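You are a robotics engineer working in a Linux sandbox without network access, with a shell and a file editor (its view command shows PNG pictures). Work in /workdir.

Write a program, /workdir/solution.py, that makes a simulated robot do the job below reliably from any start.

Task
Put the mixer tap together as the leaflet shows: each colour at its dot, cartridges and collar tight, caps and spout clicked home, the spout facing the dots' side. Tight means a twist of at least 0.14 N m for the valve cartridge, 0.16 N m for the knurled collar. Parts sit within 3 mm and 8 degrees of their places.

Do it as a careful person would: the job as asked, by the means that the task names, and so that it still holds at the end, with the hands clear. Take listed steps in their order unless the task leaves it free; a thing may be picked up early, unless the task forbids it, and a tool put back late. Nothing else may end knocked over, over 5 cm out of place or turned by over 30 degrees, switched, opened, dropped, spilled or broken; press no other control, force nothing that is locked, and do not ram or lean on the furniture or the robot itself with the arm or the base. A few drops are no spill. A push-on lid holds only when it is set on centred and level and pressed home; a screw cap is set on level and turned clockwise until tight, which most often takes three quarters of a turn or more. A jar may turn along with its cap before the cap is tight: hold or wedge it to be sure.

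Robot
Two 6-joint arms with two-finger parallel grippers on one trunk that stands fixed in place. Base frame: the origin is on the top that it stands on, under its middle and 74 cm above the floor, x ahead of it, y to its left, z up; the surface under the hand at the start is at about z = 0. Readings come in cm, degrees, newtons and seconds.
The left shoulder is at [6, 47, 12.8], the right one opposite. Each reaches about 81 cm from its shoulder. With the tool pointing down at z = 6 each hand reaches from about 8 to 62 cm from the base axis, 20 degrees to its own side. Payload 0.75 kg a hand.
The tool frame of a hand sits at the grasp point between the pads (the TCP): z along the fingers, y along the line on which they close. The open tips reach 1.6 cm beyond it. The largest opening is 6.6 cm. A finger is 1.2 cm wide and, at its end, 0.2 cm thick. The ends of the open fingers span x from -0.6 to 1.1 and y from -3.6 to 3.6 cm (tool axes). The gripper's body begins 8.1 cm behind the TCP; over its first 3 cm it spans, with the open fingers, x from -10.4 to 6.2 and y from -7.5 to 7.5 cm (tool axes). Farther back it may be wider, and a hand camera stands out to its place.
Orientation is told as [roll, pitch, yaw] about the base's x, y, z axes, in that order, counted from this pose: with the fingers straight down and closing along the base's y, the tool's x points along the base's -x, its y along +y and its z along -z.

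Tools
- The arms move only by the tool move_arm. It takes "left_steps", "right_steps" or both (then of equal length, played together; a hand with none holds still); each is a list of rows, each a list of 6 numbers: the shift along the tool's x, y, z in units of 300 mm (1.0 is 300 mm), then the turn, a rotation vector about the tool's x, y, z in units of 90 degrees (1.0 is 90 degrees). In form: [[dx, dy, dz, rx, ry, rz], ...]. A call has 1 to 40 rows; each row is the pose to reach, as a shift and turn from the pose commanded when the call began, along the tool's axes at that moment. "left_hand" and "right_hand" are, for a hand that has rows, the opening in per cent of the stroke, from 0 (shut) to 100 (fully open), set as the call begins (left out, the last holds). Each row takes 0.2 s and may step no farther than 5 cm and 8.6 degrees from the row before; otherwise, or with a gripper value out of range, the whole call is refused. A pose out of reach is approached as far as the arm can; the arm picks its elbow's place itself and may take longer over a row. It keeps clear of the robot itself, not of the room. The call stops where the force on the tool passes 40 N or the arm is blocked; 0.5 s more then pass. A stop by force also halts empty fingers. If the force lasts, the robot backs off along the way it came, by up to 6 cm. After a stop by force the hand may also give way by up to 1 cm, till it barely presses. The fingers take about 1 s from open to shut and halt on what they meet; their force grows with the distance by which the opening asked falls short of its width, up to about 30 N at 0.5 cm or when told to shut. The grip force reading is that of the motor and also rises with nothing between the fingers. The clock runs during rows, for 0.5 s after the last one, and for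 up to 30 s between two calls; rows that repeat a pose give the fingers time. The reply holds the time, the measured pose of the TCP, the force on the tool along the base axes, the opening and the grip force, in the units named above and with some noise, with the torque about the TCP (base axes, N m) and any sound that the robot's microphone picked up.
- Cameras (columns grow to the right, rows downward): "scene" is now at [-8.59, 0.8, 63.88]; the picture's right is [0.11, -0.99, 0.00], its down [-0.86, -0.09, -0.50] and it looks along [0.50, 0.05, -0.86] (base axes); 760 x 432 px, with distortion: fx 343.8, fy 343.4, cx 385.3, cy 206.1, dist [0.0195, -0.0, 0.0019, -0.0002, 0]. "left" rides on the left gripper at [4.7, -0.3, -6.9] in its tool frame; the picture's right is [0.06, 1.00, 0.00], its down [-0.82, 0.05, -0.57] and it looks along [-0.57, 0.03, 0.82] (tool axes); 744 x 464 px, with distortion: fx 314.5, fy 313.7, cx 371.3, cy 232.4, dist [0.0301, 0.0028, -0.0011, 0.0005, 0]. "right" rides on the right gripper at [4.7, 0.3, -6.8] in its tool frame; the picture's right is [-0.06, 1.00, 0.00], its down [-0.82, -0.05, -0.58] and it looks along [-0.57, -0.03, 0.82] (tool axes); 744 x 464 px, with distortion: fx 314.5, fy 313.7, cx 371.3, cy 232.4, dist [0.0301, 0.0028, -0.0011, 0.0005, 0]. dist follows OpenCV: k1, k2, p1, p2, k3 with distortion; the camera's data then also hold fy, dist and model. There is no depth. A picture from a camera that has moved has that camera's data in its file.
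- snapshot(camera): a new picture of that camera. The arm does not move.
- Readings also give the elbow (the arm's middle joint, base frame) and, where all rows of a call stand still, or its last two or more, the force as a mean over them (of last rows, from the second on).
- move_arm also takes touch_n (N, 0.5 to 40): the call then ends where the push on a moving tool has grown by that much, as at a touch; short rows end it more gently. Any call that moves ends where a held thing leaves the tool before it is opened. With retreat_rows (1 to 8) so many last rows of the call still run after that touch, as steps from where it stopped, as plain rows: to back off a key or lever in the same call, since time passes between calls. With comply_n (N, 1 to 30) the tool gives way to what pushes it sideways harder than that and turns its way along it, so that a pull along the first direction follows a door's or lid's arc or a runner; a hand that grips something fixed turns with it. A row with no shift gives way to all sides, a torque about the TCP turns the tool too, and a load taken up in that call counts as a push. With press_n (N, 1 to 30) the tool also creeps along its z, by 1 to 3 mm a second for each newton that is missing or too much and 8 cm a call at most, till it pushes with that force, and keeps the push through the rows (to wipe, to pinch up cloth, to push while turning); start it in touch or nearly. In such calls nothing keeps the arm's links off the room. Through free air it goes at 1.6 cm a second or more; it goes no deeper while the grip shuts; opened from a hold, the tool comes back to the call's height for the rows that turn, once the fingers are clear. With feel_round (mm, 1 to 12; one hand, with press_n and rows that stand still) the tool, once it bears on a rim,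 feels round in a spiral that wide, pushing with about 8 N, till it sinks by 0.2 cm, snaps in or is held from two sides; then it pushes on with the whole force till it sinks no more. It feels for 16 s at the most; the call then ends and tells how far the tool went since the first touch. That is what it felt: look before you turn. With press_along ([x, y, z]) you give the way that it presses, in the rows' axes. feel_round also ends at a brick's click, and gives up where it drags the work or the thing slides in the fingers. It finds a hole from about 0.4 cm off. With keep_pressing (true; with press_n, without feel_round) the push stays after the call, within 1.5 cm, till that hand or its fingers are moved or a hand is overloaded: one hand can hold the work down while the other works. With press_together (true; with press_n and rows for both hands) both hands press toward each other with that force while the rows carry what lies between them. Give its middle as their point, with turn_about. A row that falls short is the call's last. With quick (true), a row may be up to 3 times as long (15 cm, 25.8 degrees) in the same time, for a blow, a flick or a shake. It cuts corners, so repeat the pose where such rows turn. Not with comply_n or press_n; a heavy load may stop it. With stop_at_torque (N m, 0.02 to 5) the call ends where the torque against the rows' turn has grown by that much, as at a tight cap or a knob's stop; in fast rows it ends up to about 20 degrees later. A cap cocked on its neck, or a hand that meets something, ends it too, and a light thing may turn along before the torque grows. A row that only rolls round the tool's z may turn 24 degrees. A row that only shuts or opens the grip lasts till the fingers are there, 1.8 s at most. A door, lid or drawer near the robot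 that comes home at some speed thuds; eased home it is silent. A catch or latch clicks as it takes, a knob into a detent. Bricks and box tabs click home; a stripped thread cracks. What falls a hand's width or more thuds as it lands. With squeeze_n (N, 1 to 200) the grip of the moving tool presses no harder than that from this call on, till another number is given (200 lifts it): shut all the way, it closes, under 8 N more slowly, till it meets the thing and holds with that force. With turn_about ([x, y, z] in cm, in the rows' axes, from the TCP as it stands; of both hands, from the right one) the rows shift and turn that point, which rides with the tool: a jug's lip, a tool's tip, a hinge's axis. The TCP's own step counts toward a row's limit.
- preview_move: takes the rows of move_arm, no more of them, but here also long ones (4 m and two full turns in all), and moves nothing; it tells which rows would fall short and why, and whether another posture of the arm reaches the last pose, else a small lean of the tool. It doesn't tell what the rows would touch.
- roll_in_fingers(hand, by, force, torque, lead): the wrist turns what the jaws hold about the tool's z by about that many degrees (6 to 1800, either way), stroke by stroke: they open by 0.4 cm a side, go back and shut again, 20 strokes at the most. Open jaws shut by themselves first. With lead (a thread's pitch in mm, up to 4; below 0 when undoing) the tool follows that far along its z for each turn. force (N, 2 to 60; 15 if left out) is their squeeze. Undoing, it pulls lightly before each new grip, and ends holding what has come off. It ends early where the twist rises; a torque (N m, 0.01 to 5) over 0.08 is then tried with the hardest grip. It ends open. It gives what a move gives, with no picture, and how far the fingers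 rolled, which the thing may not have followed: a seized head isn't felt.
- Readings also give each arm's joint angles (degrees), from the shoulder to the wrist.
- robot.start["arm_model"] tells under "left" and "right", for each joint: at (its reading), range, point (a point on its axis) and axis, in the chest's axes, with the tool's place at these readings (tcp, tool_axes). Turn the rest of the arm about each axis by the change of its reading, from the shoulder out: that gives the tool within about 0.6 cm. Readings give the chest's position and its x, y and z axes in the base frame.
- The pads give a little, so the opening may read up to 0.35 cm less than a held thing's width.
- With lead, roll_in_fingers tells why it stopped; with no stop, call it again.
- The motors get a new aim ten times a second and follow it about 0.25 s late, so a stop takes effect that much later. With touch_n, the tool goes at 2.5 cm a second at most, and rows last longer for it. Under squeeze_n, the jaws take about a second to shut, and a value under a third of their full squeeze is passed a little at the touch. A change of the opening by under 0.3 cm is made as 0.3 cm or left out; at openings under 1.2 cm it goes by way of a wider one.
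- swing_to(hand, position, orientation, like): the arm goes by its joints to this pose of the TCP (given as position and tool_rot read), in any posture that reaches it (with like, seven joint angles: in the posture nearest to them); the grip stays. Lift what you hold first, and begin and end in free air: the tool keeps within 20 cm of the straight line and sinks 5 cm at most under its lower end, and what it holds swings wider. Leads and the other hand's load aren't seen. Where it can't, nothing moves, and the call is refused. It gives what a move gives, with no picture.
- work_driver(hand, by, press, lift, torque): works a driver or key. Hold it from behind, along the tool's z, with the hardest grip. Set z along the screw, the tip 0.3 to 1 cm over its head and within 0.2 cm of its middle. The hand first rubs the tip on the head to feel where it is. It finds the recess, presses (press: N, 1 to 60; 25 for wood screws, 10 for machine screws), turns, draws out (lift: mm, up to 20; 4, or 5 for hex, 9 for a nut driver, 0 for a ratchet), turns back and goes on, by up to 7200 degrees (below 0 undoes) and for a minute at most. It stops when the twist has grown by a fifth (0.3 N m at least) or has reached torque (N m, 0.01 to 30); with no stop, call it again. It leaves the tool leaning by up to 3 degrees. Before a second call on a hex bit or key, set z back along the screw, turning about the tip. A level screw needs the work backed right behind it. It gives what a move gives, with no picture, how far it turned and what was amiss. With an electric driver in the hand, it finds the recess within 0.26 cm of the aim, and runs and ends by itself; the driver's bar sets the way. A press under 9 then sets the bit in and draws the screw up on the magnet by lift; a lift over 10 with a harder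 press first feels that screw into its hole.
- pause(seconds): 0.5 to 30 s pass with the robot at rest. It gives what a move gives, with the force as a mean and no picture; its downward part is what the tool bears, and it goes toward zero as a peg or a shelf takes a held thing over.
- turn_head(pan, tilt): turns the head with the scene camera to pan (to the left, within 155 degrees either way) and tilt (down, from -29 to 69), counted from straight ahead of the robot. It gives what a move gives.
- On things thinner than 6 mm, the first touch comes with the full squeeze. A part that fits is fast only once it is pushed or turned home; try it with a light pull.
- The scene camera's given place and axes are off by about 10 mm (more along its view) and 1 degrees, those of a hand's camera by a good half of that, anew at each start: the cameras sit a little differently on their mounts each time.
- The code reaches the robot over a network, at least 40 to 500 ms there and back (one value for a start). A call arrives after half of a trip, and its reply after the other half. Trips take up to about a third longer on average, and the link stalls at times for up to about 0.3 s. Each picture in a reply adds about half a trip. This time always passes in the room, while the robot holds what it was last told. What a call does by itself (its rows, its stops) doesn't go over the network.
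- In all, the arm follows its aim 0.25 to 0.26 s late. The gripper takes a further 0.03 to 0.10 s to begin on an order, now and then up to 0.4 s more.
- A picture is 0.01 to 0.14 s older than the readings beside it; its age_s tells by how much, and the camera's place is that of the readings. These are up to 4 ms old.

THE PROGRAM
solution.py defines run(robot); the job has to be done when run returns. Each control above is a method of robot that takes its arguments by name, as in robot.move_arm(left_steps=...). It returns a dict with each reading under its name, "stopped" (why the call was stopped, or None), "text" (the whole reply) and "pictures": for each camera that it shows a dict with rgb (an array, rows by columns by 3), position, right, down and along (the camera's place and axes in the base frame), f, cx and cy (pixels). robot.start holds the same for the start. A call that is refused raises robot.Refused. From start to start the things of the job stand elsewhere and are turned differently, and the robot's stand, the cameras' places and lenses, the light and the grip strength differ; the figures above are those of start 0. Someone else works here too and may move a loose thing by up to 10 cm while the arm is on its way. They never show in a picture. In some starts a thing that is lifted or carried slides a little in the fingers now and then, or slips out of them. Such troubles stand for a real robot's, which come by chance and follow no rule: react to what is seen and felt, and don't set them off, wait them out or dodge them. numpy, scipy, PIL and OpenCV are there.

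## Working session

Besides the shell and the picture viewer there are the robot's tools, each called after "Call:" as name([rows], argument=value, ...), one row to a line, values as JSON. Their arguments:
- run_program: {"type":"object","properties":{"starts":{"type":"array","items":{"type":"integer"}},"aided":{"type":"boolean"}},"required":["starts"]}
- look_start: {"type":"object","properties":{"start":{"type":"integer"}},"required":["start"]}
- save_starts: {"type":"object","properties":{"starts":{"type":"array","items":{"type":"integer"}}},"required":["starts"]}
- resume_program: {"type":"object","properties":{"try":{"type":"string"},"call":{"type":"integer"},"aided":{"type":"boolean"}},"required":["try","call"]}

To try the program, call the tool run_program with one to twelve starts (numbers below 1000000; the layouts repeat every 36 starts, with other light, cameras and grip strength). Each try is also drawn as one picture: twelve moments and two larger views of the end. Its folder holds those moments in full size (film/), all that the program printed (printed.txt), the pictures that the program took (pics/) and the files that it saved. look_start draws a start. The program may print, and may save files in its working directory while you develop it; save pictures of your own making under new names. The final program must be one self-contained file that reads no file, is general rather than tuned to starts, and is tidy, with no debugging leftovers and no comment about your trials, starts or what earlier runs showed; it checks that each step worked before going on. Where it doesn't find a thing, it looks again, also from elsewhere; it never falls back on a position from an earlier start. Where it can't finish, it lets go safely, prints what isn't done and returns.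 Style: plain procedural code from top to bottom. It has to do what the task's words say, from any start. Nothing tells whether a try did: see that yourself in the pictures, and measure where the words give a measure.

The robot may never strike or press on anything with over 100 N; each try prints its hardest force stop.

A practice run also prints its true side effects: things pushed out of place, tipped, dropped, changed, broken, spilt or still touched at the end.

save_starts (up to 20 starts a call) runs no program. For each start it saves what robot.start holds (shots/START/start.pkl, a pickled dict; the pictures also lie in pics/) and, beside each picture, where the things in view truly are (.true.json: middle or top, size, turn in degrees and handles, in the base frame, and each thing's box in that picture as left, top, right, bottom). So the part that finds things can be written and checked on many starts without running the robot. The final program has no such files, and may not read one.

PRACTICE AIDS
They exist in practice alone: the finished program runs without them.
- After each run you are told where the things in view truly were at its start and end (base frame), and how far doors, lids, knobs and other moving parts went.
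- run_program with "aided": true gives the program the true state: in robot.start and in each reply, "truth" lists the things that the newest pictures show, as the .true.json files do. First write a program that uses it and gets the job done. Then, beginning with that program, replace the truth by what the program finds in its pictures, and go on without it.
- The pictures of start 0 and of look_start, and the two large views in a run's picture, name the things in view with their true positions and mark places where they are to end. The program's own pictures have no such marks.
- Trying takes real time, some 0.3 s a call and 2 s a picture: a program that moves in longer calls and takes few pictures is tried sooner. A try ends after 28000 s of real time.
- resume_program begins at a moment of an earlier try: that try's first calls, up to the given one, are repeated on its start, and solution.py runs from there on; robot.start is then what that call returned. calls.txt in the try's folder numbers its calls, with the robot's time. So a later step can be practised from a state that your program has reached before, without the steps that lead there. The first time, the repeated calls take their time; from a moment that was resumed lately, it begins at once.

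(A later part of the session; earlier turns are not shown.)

View /workdir/tmp/m.png

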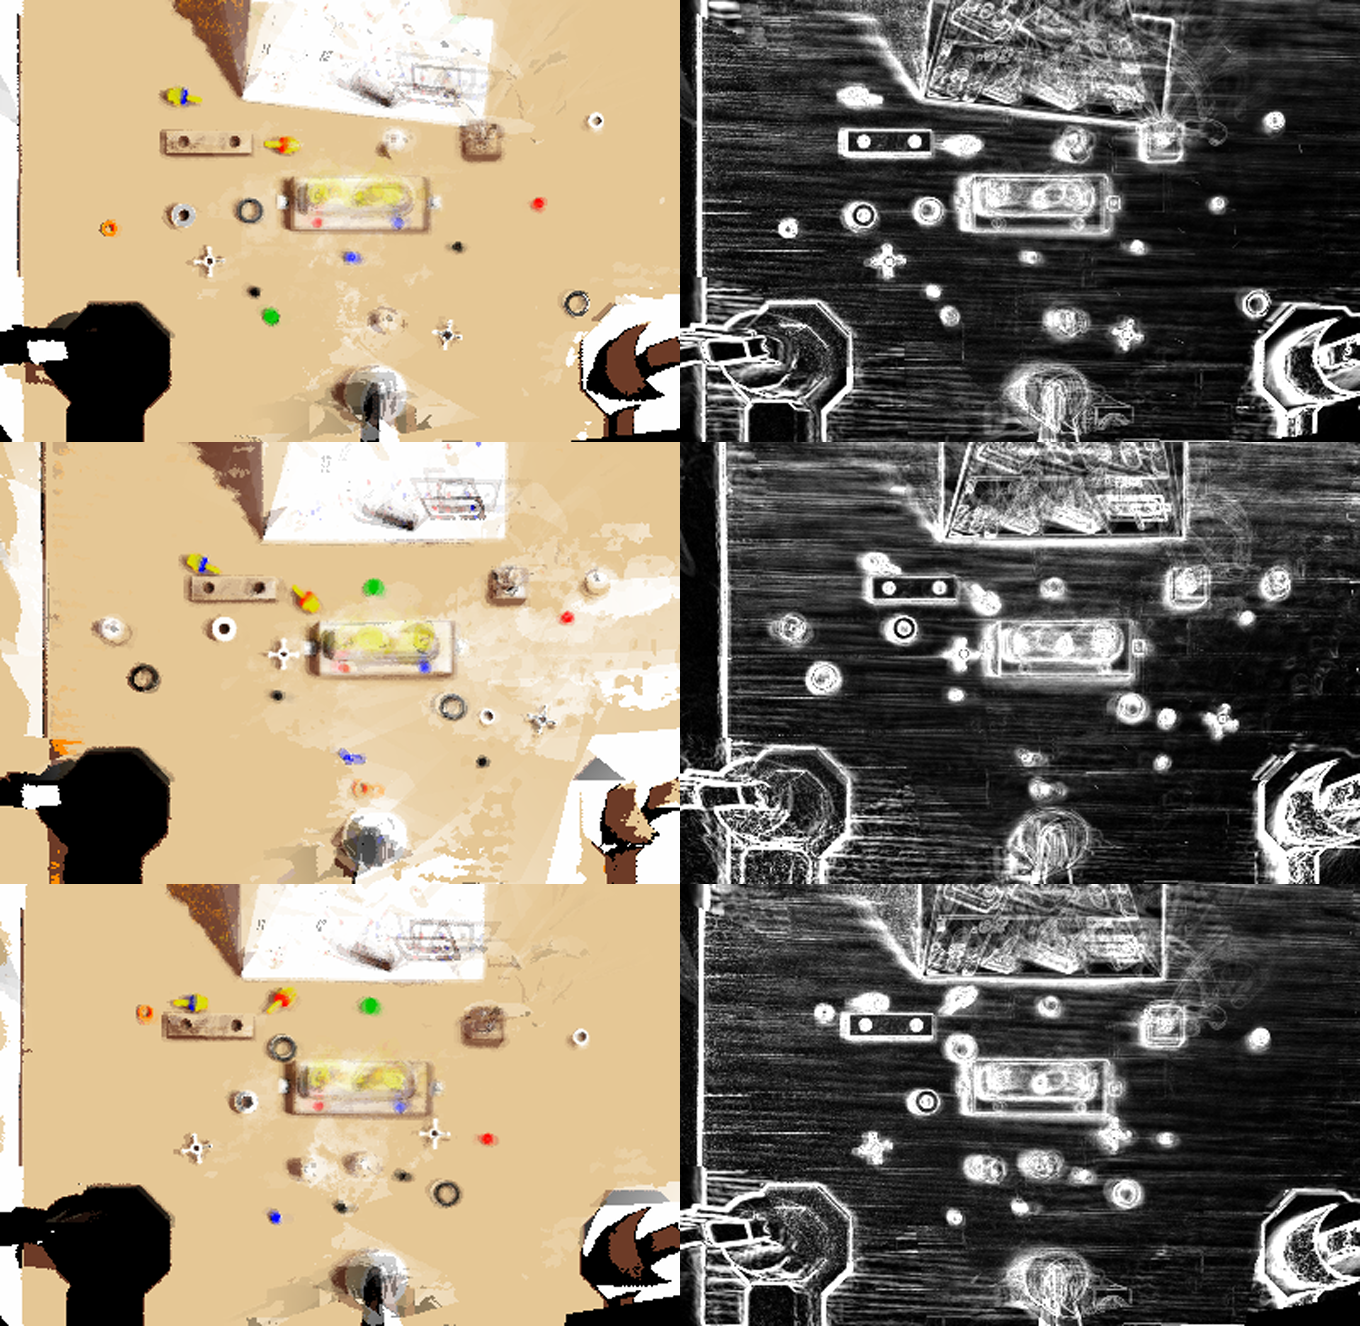

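```bash
cd /workdir && ls -la . src exp && cat src/a_base.py
```

```text
.:
total 124
drwxr-xr-x  9 agent agent  4096 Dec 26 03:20 .
drwxr-xr-x 22 root  root   4096 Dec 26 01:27 ..
-rw-r--r--  1 agent agent  5405 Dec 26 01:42 ba.py
-rw-r--r--  1 agent agent  1814 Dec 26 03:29 dev.py
drwxr-xr-x  2 agent agent  4096 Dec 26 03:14 exp
-rw-r--r--  1 agent agent  1662 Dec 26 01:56 fing.py
-rw-r--r--  1 agent agent  2981 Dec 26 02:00 fing2.py
-rw-r--r--  1 agent agent  1366 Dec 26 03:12 fr.py
-rw-r--r--  1 agent agent  3424 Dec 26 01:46 geo.py
-rw-r--r--  1 agent agent  2806 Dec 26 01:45 kin.py
-rw-r--r--  1 agent agent  1947 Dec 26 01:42 lm.py
-rw-r--r--  1 agent agent  2215 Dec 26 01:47 meas.py
-rw-r--r--  1 agent agent  1010 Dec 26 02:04 mkcal.py
drwxr-xr-x  2 agent agent  4096 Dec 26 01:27 pics
drwxr-xr-x 35 agent agent  4096 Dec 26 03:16 runs
drwxr-xr-x 22 agent agent  4096 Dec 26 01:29 shots
-rw-r--r--  1 agent agent   376 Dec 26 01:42 show_ba.py
-rw-r--r--  1 agent agent   520 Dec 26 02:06 showlog.py
-rw-r--r--  1 agent agent 15569 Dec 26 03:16 solution.py
drwxr-xr-x  2 agent agent  4096 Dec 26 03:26 src
drwxr-xr-x  3 agent agent  4096 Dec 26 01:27 start0
-rw-r--r--  1 agent agent   401 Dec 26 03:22 t1.py
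-rw-r--r--  1 agent agent   538 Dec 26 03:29 t2.py
-rw-r--r--  1 agent agent   337 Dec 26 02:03 t3.py
drwxr-xr-x  2 agent agent  4096 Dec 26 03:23 tmp
-rw-r--r--  1 agent agent   630 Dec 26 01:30 tools_mont.py

exp:
total 100
drwxr-xr-x 2 agent agent 4096 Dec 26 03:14 .
drwxr-xr-x 9 agent agent 4096 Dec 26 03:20 ..
-rw-r--r-- 1 agent agent 2087 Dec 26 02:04 cal0.py
-rw-r--r-- 1 agent agent 2155 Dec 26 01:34 e3.py
-rw-r--r-- 1 agent agent 1218 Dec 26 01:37 e4.py
-rw-r--r-- 1 agent agent 1323 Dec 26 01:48 e5.py
-rw-r--r-- 1 agent agent  173 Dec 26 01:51 e6.py
-rw-r--r-- 1 agent agent  668 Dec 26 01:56 e7.py
-rw-r--r-- 1 agent agent  831 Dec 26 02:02 e8.py
-rw-r--r-- 1 agent agent 2096 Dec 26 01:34 lib.py
-rw-r--r-- 1 agent agent 1712 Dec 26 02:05 m1.py
-rw-r--r-- 1 agent agent 1396 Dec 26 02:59 m10.py
-rw-r--r-- 1 agent agent 3407 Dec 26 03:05 m11.py
-rw-r--r-- 1 agent agent 1081 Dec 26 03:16 m12.py
-rw-r--r-- 1 agent agent 1288 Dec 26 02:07 m2.py
-rw-r--r-- 1 agent agent 1326 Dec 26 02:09 m3.py
-rw-r--r-- 1 agent agent  923 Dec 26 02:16 m4.py
-rw-r--r-- 1 agent agent  510 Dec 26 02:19 m5.py
-rw-r--r-- 1 agent agent 1079 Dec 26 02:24 m6.py
-rw-r--r-- 1 agent agent  759 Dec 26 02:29 m7.py
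-rw-r--r-- 1 agent agent 2465 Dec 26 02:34 m8.py
-rw-r--r-- 1 agent agent 1831 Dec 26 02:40 m9.py
-rw-r--r-- 1 agent agent 1027 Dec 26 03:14 mv.py
-rw-r--r-- 1 agent agent 4570 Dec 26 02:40 x.py

src:
total 40
drwxr-xr-x 2 agent agent  4096 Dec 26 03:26 .
drwxr-xr-x 9 agent agent  4096 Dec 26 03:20 ..
-rw-r--r-- 1 agent agent  6894 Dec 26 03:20 a_base.py
-rw-r--r-- 1 agent agent 11031 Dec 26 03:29 b_calib.py
-rw-r--r-- 1 agent agent 10679 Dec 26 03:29 c_shapes.py
import cv2
import numpy as np
from scipy.optimize import least_squares
from scipy.sparse import coo_matrix
from scipy.sparse.csgraph import connected_components
from scipy.spatial.transform import Rotation

# ---------------------------------------------------------------- arm geometry (cm, degrees)

SIDE = {'left': -1, 'right': 1}
UPPER_ARM, FOREARM, HAND_LENGTH, ELBOW_BEND = 30.585, 30.0, 19.97, 11.23
JOINT_LOW = np.array([-170, -100, 24, -170, 12, -171])
JOINT_HIGH = np.array([170, 67, 168, 170, 122, 171])
FULL_OPENING = 6.6
DOWN = np.diag([-1.0, 1.0, -1.0])
UP = np.array([0.0, 0.0, 1.0])
ARM = {}


def turn(axis, degrees):
    """Rotation matrices about the x, y or z axis (0, 1, 2)."""
    angle = np.radians(degrees)
    i, j = (axis + 1) % 3, (axis + 2) % 3
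    R = np.zeros(np.shape(angle) + (3, 3))
    R[..., axis, axis] = 1
    R[..., i, i] = R[..., j, j] = np.cos(angle)
    R[..., j, i] = np.sin(angle)
    R[..., i, j] = -np.sin(angle)
    return R


def frame(R=np.eye(3), p=(0, 0, 0)):
    T = np.zeros(np.broadcast_shapes(np.shape(R)[:-2], np.shape(p)[:-1]) + (4, 4))
    T[..., :3, :3], T[..., :3, 3], T[..., 3, 3] = R, p, 1
    return T


def twist(v):
    """The frame given by a shift and a rotation vector."""
    return frame(Rotation.from_rotvec(v[3:6], degrees=True).as_matrix(), v[:3])


def rotvec(R):
    return Rotation.from_matrix(R[..., :3, :3]).as_rotvec(degrees=True)


def carry(T, points):
    return points @ np.swapaxes(T[..., :3, :3], -1, -2) + T[..., None, :3, 3]


def shifted(T, shift):
    return frame(p=shift) @ T


def length(v):
    return np.linalg.norm(v, axis=-1)


def wrap(degrees, period=360):
    return (degrees + period / 2) % period - period / 2


def tip_frame(p, heading, pitch=0.0):
    """Fingertips at p, closing level and across the heading; a negative pitch leans them along it."""
    return frame(turn(2, heading) @ turn(1, pitch) @ DOWN, p)


def shoulder(hand):
    return np.array([6.0, -47.0 * SIDE[hand], 12.8])


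def forward(hand, q):
    """Tool frame and elbow for the joint angles q."""
    s = SIDE[hand]
    plane = turn(2, s * q[..., 0])
    fore = plane @ turn(1, q[..., 1] + q[..., 2])
    R = fore @ turn(2, s * q[..., 3]) @ turn(1, q[..., 4]) @ turn(2, s * q[..., 5])
    elbow = shoulder(hand) + UPPER_ARM * (plane @ turn(1, q[..., 1] + ELBOW_BEND))[..., 2]
    return frame(R, elbow + FOREARM * fore[..., 2] + HAND_LENGTH * R[..., 2]), elbow


def inverse(hand, T):
    """Joint angles for tool frames, elbow up; what lies beyond reach gets a stretched elbow."""
    s = SIDE[hand]
    wrist = T[..., :3, 3] - HAND_LENGTH * T[..., :3, 2] - shoulder(hand)
    heading = np.degrees(np.arctan2(wrist[..., 1], wrist[..., 0]))
    bend = np.arccos(np.clip((length(wrist) ** 2 - UPPER_ARM ** 2 - FOREARM ** 2) / (2 * UPPER_ARM * FOREARM), -1, 1))
    lean = np.degrees(np.arctan2(length(wrist[..., :2]), wrist[..., 2])
                      - np.arctan2(FOREARM * np.sin(bend), UPPER_ARM + FOREARM * np.cos(bend)))
    bend = np.degrees(bend)
    M = np.swapaxes(turn(2, heading) @ turn(1, lean + bend), -1, -2) @ T[..., :3, :3]
    return np.stack([s * heading, lean - ELBOW_BEND, bend + ELBOW_BEND,
                     s * np.degrees(np.arctan2(M[..., 1, 2], M[..., 0, 2])),
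                     np.degrees(np.arccos(np.clip(M[..., 2, 2], -1, 1))),
                     s * np.degrees(np.arctan2(M[..., 2, 1], -M[..., 2, 0]))], -1)


def flange(hand, q):
    """Where the tool truly is for the joint readings q."""
    return ARM[hand]['base'] @ forward(hand, q + ARM[hand]['offset'])[0]


def tips(hand, q=None):
    return flange(hand, ARM[hand]['q'] if q is None else q) @ ARM[hand]['tips']


def joints_for(hand, T):
    arm = ARM[hand]
    return inverse(hand, np.linalg.inv(arm['base']) @ T @ np.linalg.inv(arm['tips'])) - arm['offset']


def in_range(q, spare=0.0):
    return ((q > JOINT_LOW + spare) & (q < JOINT_HIGH - spare)).all(-1)


# ---------------------------------------------------------------- moving

def read_tool(hand, reply):
    R = Rotation.from_euler('xyz', reply[hand + '_tool_rot'], degrees=True).as_matrix() @ DOWN
    return frame(R, reply[hand + '_position'])


def take_readings(hand, reply):
    arm = ARM[hand]
    arm['q'] = inverse(hand, read_tool(hand, reply))
    arm['width'] = reply[hand + '_gripper_width']


def follow(robot, hand, path, learn=True, **options):
    """Run through joint angles, one a row. Each command leads its joint by the joint's sag and friction."""
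    arm = ARM[hand]
    at, way, lead, poses = arm['q'].copy(), np.zeros(6), arm['command'] - arm['q'], [forward(hand, arm['command'])[0]]
    command = arm['command']
    for q in path:
        moves = np.abs(q - at) > 0.03
        way = np.where(moves, np.sign(q - at), way)
        at = np.where(moves, q, at)
        lead = np.where(way != 0, arm['sag'] + way * arm['friction'], lead)
        step = at + lead - command
        goal = forward(hand, command + step)[0]
        rows = int(max(length(goal[:3, 3] - poses[-1][:3, 3]) / 4.4, length(rotvec(goal @ np.linalg.inv(poses[-1]))) / 7.8)) + 1
        poses += [forward(hand, command + step * (k + 1) / rows)[0] for k in range(rows)]
        command = command + step
    for first in range(0, len(poses) - 1, 40):
        steps = np.linalg.inv(poses[first]) @ np.array(poses[first + 1:first + 41])
        reply = robot.move_arm(**{hand + '_steps': np.c_[steps[:, :3, 3] / 30, rotvec(steps) / 90].tolist()}, **options)
        take_readings(hand, reply)
        if reply['stopped'] or 'out of reach' in reply['text']:
            print('STOP', reply['text'])
            arm['command'] = arm['q'].copy()
            return reply
    arm['command'] = command
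    if learn:
        error = np.clip(command - arm['q'] - lead, -0.7, 0.7) * (way != 0)
        arm['sag'] += 0.75 * error
        arm['friction'] = np.clip(arm['friction'] + 0.15 * error * way, 0.03, 1.3)
    return reply


def straight(hand, start, goal, step):
    """Joint angles along the straight way between two fingertip frames."""
    move = np.r_[goal[:3, 3] - start[:3, 3], rotvec(goal @ np.linalg.inv(start))]
    share = np.linspace(0, 1, int(max(length(move[:3]) / step, length(move[3:]) / 7)) + 2)[1:, None]
    R = Rotation.from_rotvec(share * move[3:], degrees=True).as_matrix() @ start[:3, :3]
    return list(joints_for(hand, frame(R, start[:3, 3] + share * move[:3])))


def slide(robot, hand, goal, step=0.6, **options):
    path = straight(hand, tips(hand), goal, step)
    return follow(robot, hand, path + path[-1:], **options)


def settle(robot, hand, goal, within=0.04):
    """Correct until the fingertips rest over the goal."""
    for _ in range(5):
        error = tips(hand)[:3, 3] - goal[:3, 3]
        if length(error[:2]) < within and abs(error[2]) < 2.5 * within:
            break
        follow(robot, hand, [joints_for(hand, goal)] * 2)
```

```bash
cd /workdir && cat src/b_calib.py
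```

```text
# ---------------------------------------------------------------- cameras

FINGER_EDGES = np.array([[[0.87, 0.155, 1.67], [1.52, 1.62, -1.6]],
                         [[0.87, -0.01, 1.67], [-0.12, -0.015, 1.66]],
                         [[-0.12, -0.015, 1.66], [-1.32, 0.32, -1.6]]])


def stated_pose(picture):
    U, _, V = np.linalg.svd(np.array([picture['right'], picture['down'], picture['along']]).T)
    return frame(U @ V, picture['position'])


def view_of(camera, picture):
    """A picture together with its lens and the place that it was taken from."""
    view = {'camera': camera, 'rgb': np.ascontiguousarray(picture['rgb']), 'T': stated_pose(picture),
            'focal': np.array([picture['f'], picture.get('fy', picture['f'])]),
            'centre': np.array([picture['cx'], picture['cy']]), 'dist': np.array(picture.get('dist', [0] * 5), float)}
    if camera in ARM:
        arm = ARM[camera]
        view['q'] = inverse(camera, view['T'] @ np.linalg.inv(arm['stated mount']))
        view['width'] = arm['width']
        view['T'] = flange(camera, view['q']) @ arm['mount']
    return view


def look(robot, camera):
    view = view_of(camera, robot.snapshot(camera=camera)['pictures'][camera])
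    if camera in ARM:
        ARM[camera]['q'] = view['q']
    return view


def project(view, points, T=None):
    T = view['T'] if T is None else T
    P = (points - T[:3, 3]) @ T[:3, :3]
    u = np.clip(P[..., :2] / np.maximum(P[..., 2:], 0.1), -3, 3)
    k1, k2, p1, p2 = view['dist'][:4]
    r = (u ** 2).sum(-1, keepdims=True)
    u = u * (1 + k1 * r + k2 * r * r + 2 * (u * [p2, p1]).sum(-1, keepdims=True)) + r * [p2, p1]
    return u * view['focal'] + view['centre']


def undistort(view, pixels):
    K = np.c_[np.r_[np.diag(view['focal']), [[0, 0]]], np.r_[view['centre'], 1]]
    return cv2.undistortPoints(np.array(pixels, float).reshape(-1, 1, 2), K, view['dist']).reshape(-1, 2)


def sample(image, pixels):
    flat = pixels.reshape(-1, 2)
    grid = np.zeros((len(flat) // 256 + 1, 256, 2), np.float32)
    grid.reshape(-1, 2)[:len(flat)] = flat
    values = cv2.remap(image, grid, None, cv2.INTER_NEAREST if image.dtype == np.uint8 else cv2.INTER_LINEAR)
    return values.reshape((-1,) + image.shape[2:])[:len(flat)].reshape(pixels.shape[:-1] + image.shape[2:])


def finger_edges(width, shares):
    """Points on the edges of both fingers that a hand camera sees in outline: finger, edge, point, xyz."""
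    points = FINGER_EDGES[:, None, 0] + np.array(shares)[:, None] * (FINGER_EDGES[:, None, 1] - FINGER_EDGES[:, None, 0])
    return np.array([(points + [0, width / 2, 0]) * [1, side, 1] for side in (-1, 1)])


def clear_pixels(view, margin=4):
    """1 where the picture shows something other than the camera's own fingers."""
    mask = np.ones(view['rgb'].shape[:2], np.uint8)
    if view['camera'] in ARM:
        for outer, _, inner in project(view, finger_edges(view['width'], [0, 1]), ARM[view['camera']]['mount']):
            beyond = [edge[0] + 1500 * (edge[1] - edge[0]) / length(edge[1] - edge[0]) for edge in (inner, outer)]
            cv2.fillPoly(mask, [np.array([outer[0], inner[0]] + beyond, np.int32)], 0)
    return cv2.erode(mask, np.ones((2 * margin + 1, 2 * margin + 1), np.uint8))


def sight_fingers(hand, views):
    """Find how the camera sits on the hand from the open fingers' outline. Returns the misfit as a function."""
    view, stated = views[0], ARM[hand]['stated mount']
    mean = np.mean([np.log(v['rgb'].mean(2) + 20) for v in views], 0).astype(np.float32)
    shares = np.linspace(0.1, 0.9, 14)
    points = finger_edges(FULL_OPENING, shares)
    along = project(view, finger_edges(FULL_OPENING, shares + 0.01), stated) - project(view, points, stated)
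    outward = along[..., ::-1] * [1, -1] / length(along)[..., None] * np.outer([1, -1], [-1, 1, 1])[..., None, None]
    points, outward = points.reshape(-1, 3), outward.reshape(-1, 2)
    shifts = np.stack(np.meshgrid(*[np.arange(-1.6, 1.61, 0.1)] * 2, np.arange(-3.6, 3.61, 0.3)), -1).reshape(-1, 3)
    shifts = shifts @ stated[:3, :3].T
    pixels = project(view, points - shifts[:, None], stated)
    soft = cv2.GaussianBlur(mean, (0, 0), 3)
    contrast = np.minimum(sample(soft, pixels - 5 * outward), sample(soft, pixels + 5 * outward)) > 0
    contrast = contrast * np.clip(sample(soft, pixels + 5 * outward) - sample(soft, pixels - 5 * outward), -1, 1)
    x = np.r_[shifts[contrast.sum(1).argmax()], 0, 0, 0]
    soft = np.exp(cv2.GaussianBlur(mean, (0, 0), 1))
    for reach in (12, 6, 3):
        pixels, steps = project(view, points, stated_with(hand, x)), np.arange(-reach, reach + 0.01, 0.1)
        rise = cv2.GaussianBlur(np.gradient(sample(soft, pixels[:, None] + steps[:, None] * outward[:, None]), axis=1), (0, 0), 5, sigmaY=0.01)
        edge = pixels + steps[rise.argmax(1), None] * outward

        def misfit(x, edge=edge):
            return ((project(view, points, stated_with(hand, x)) - edge) * outward).sum(1)
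        x = least_squares(lambda x: np.r_[misfit(x), x / [3, 3, 3, 1, 1, 1]], x, loss='cauchy', f_scale=reach / 6).x
    ARM[hand]['mount'] = stated_with(hand, x)
    good = np.abs(misfit(x)) < 0.8
    return x, lambda x: misfit(x)[good]


def stated_with(hand, x):
    stated = ARM[hand]['stated mount']
    return frame(twist(x)[:3, :3] @ stated[:3, :3], stated[:3, 3] + x[:3])


def rays(view, directions):
    d = np.c_[directions, np.ones(len(directions))] @ view['T'][:3, :3].T
    return d / length(d)[:, None]


def on_table(view, directions):
    d = rays(view, directions)
    return view['T'][:3, 3] + d * (view['T'][2, 3] / np.maximum(-d[:, 2:], 0.15))


def match_features(views):
    """Features seen in three views or more: for each sighting its view, its feature and its direction."""
    sift, spots, looks = cv2.SIFT_create(1800, contrastThreshold=0.008, edgeThreshold=8, enable_precise_upscale=True), [], []
    for view in views:
        keys, words = sift.detectAndCompute(cv2.cvtColor(view['rgb'], cv2.COLOR_RGB2GRAY), clear_pixels(view, 9))
        spots.append(undistort(view, [key.pt for key in keys]))
        looks.append(np.sqrt(words / np.maximum(words.sum(1, keepdims=True), 1)))
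    first, links = np.cumsum([0] + [len(s) for s in spots]), []
    for i in range(len(views)):
        for j in range(i):
            alike = looks[i] @ looks[j].T
            a, b = np.arange(len(alike)), alike.argmax(1)
            best, mutual = alike[a, b], alike.max(0)[b]
            alike[a, b] = 0
            keep = (best >= mutual) & (1 - best < 0.52 * (1 - alike.max(1)))
            a, b = a[keep], b[keep]
            if len(a) >= 15:
                fits = cv2.findEssentialMat(spots[i][a], spots[j][b], np.eye(3), cv2.RANSAC, 0.999, 1 / 314, 300)[1]
                if fits is not None and fits.sum() >= 15:
                    links.append(np.c_[first[i] + a, first[j] + b][fits[:, 0] > 0])
    links = np.concatenate(links)
    feature = connected_components(coo_matrix((np.ones(len(links)), links.T), (first[-1],) * 2), directed=False)[1]
    seen_in = np.repeat(np.arange(len(views)), np.diff(first))
    sightings = np.bincount(feature)
    distinct = np.bincount(np.unique(np.c_[feature, seen_in], axis=0)[:, 0])
    keep = ((sightings >= 3) & (sightings == distinct))[feature]
    return seen_in[keep], np.unique(feature[keep], return_inverse=True)[1], np.concatenate(spots)[keep]


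def camera_poses(views, x):
    """Apply the corrections x: 18 numbers an arm (base, joints, camera mount), then 6 for the scene camera."""
    for hand, part in zip(SIDE, x[:36].reshape(2, 18)):
        ARM[hand].update(base=frame(p=shoulder(hand)) @ twist(part[:6]) @ frame(p=-shoulder(hand)),
                         offset=part[6:12], mount=stated_with(hand, part[12:]))
    return np.array([flange(v['camera'], v['q']) @ ARM[v['camera']]['mount'] if 'q' in v
                     else v['stated'] @ twist(x[36:]) for v in views])


def calibrate(views):
    """Bundle adjustment of both arms' errors against the features in the views. Returns the features' places."""
    x, fingers = np.zeros(42), {}
    for k, hand in enumerate(SIDE):
        x[18 * k + 12:18 * k + 18], fingers[hand] = sight_fingers(hand, [v for v in views if v['camera'] == hand])
    for view in views:
        view['stated'] = view['T']
    seen_in, feature, directions = match_features(views)
    spread = np.r_[np.tile([.3, .3, .5, .5, .5, .5, .01, 1, 1, 3, 2, 4, 3, 3, 3, .7, .7, .7], 2), 1, 1, 2, 1, 1, 1]

    def prior(x):
        return np.r_[x / spread, fingers['left'](x[12:18]) / 0.4, fingers['right'](x[30:36]) / 0.4]
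    count, points = feature.max() + 1, np.zeros((feature.max() + 1, 3))
    for k, view in enumerate(views):
        points[feature[seen_in == k]] = on_table(view, directions[seen_in == k])
    for step in range(36):
        scale, nudges = max(30 * 0.8 ** step, 0.5), x + np.eye(len(x)) * 1e-4
        moved = np.array([camera_poses(views, nudge) for nudge in nudges])
        T = camera_poses(views, x)
        turns = Rotation.from_matrix((moved[..., :3, :3] @ np.swapaxes(T[:, :3, :3], 1, 2)).reshape(-1, 3, 3)).as_rotvec()
        motion = np.concatenate([moved[..., :3, 3] - T[:, :3, 3], turns.reshape(len(x), -1, 3)], -1).transpose(1, 2, 0) / 1e-4
        R, sight = T[seen_in, :3, :3], points[feature] - T[seen_in, :3, 3]
        P = np.einsum('nji,nj->ni', R, sight)
        depth = np.maximum(P[:, 2:], 3)
        miss = 314 * (P[:, :2] / depth - directions)
        weight = 2.5 / np.sqrt(1 + (length(miss) / scale) ** 2)
        by_point = np.concatenate([np.broadcast_to(np.eye(2), (len(P), 2, 2)), -(P[:, :2] / depth)[..., None]], 2)
        by_point = by_point * (314 * weight / depth[:, 0])[:, None, None] @ np.swapaxes(R, 1, 2)
        by_x = np.concatenate([-by_point, np.cross(by_point, sight[:, None])], 2) @ motion[seen_in]
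        miss = miss * weight[:, None]
        gather = coo_matrix((np.ones(len(P)), (feature, np.arange(len(P))))).tocsr()
        V, W, g = [(gather @ (np.swapaxes(by_point, 1, 2) @ M).reshape(len(P), -1)).reshape(count, 3, -1)
                   for M in (by_point, by_x, miss[..., None])]
        flat = 1 / (0.2 * scale) ** 2 / (1 + (points[:, 2] / (0.2 * scale)) ** 2) ** 2
        V[:, 2, 2] += flat
        g[:, 2, 0] += flat * points[:, 2]
        V = np.linalg.inv(V + 0.02 * np.eye(3))
        A = np.r_[by_x.reshape(-1, len(x)), np.array([prior(nudge) - prior(x) for nudge in nudges]).T / 1e-4]
        Y, W = (V @ W).reshape(-1, len(x)), W.reshape(-1, len(x))
        change = np.linalg.solve(A.T @ A - W.T @ Y, Y.T @ g.ravel() - A.T @ np.r_[miss.ravel(), prior(x)])
        points -= np.clip((V @ g)[..., 0] + (Y @ change).reshape(-1, 3), -8, 8)
        x = x + change
    for view, T in zip(views, camera_poses(views, x)):
        view['T'] = T
    error = length(miss) / weight
    DEBUG.update(x=x, error=error, seen_in=seen_in, feature=feature, fingers=fingers, points=points)
    return points[(gather @ (error > 1.5) == 0) & (np.trace(V, axis1=1, axis2=2) < 0.5)]
```

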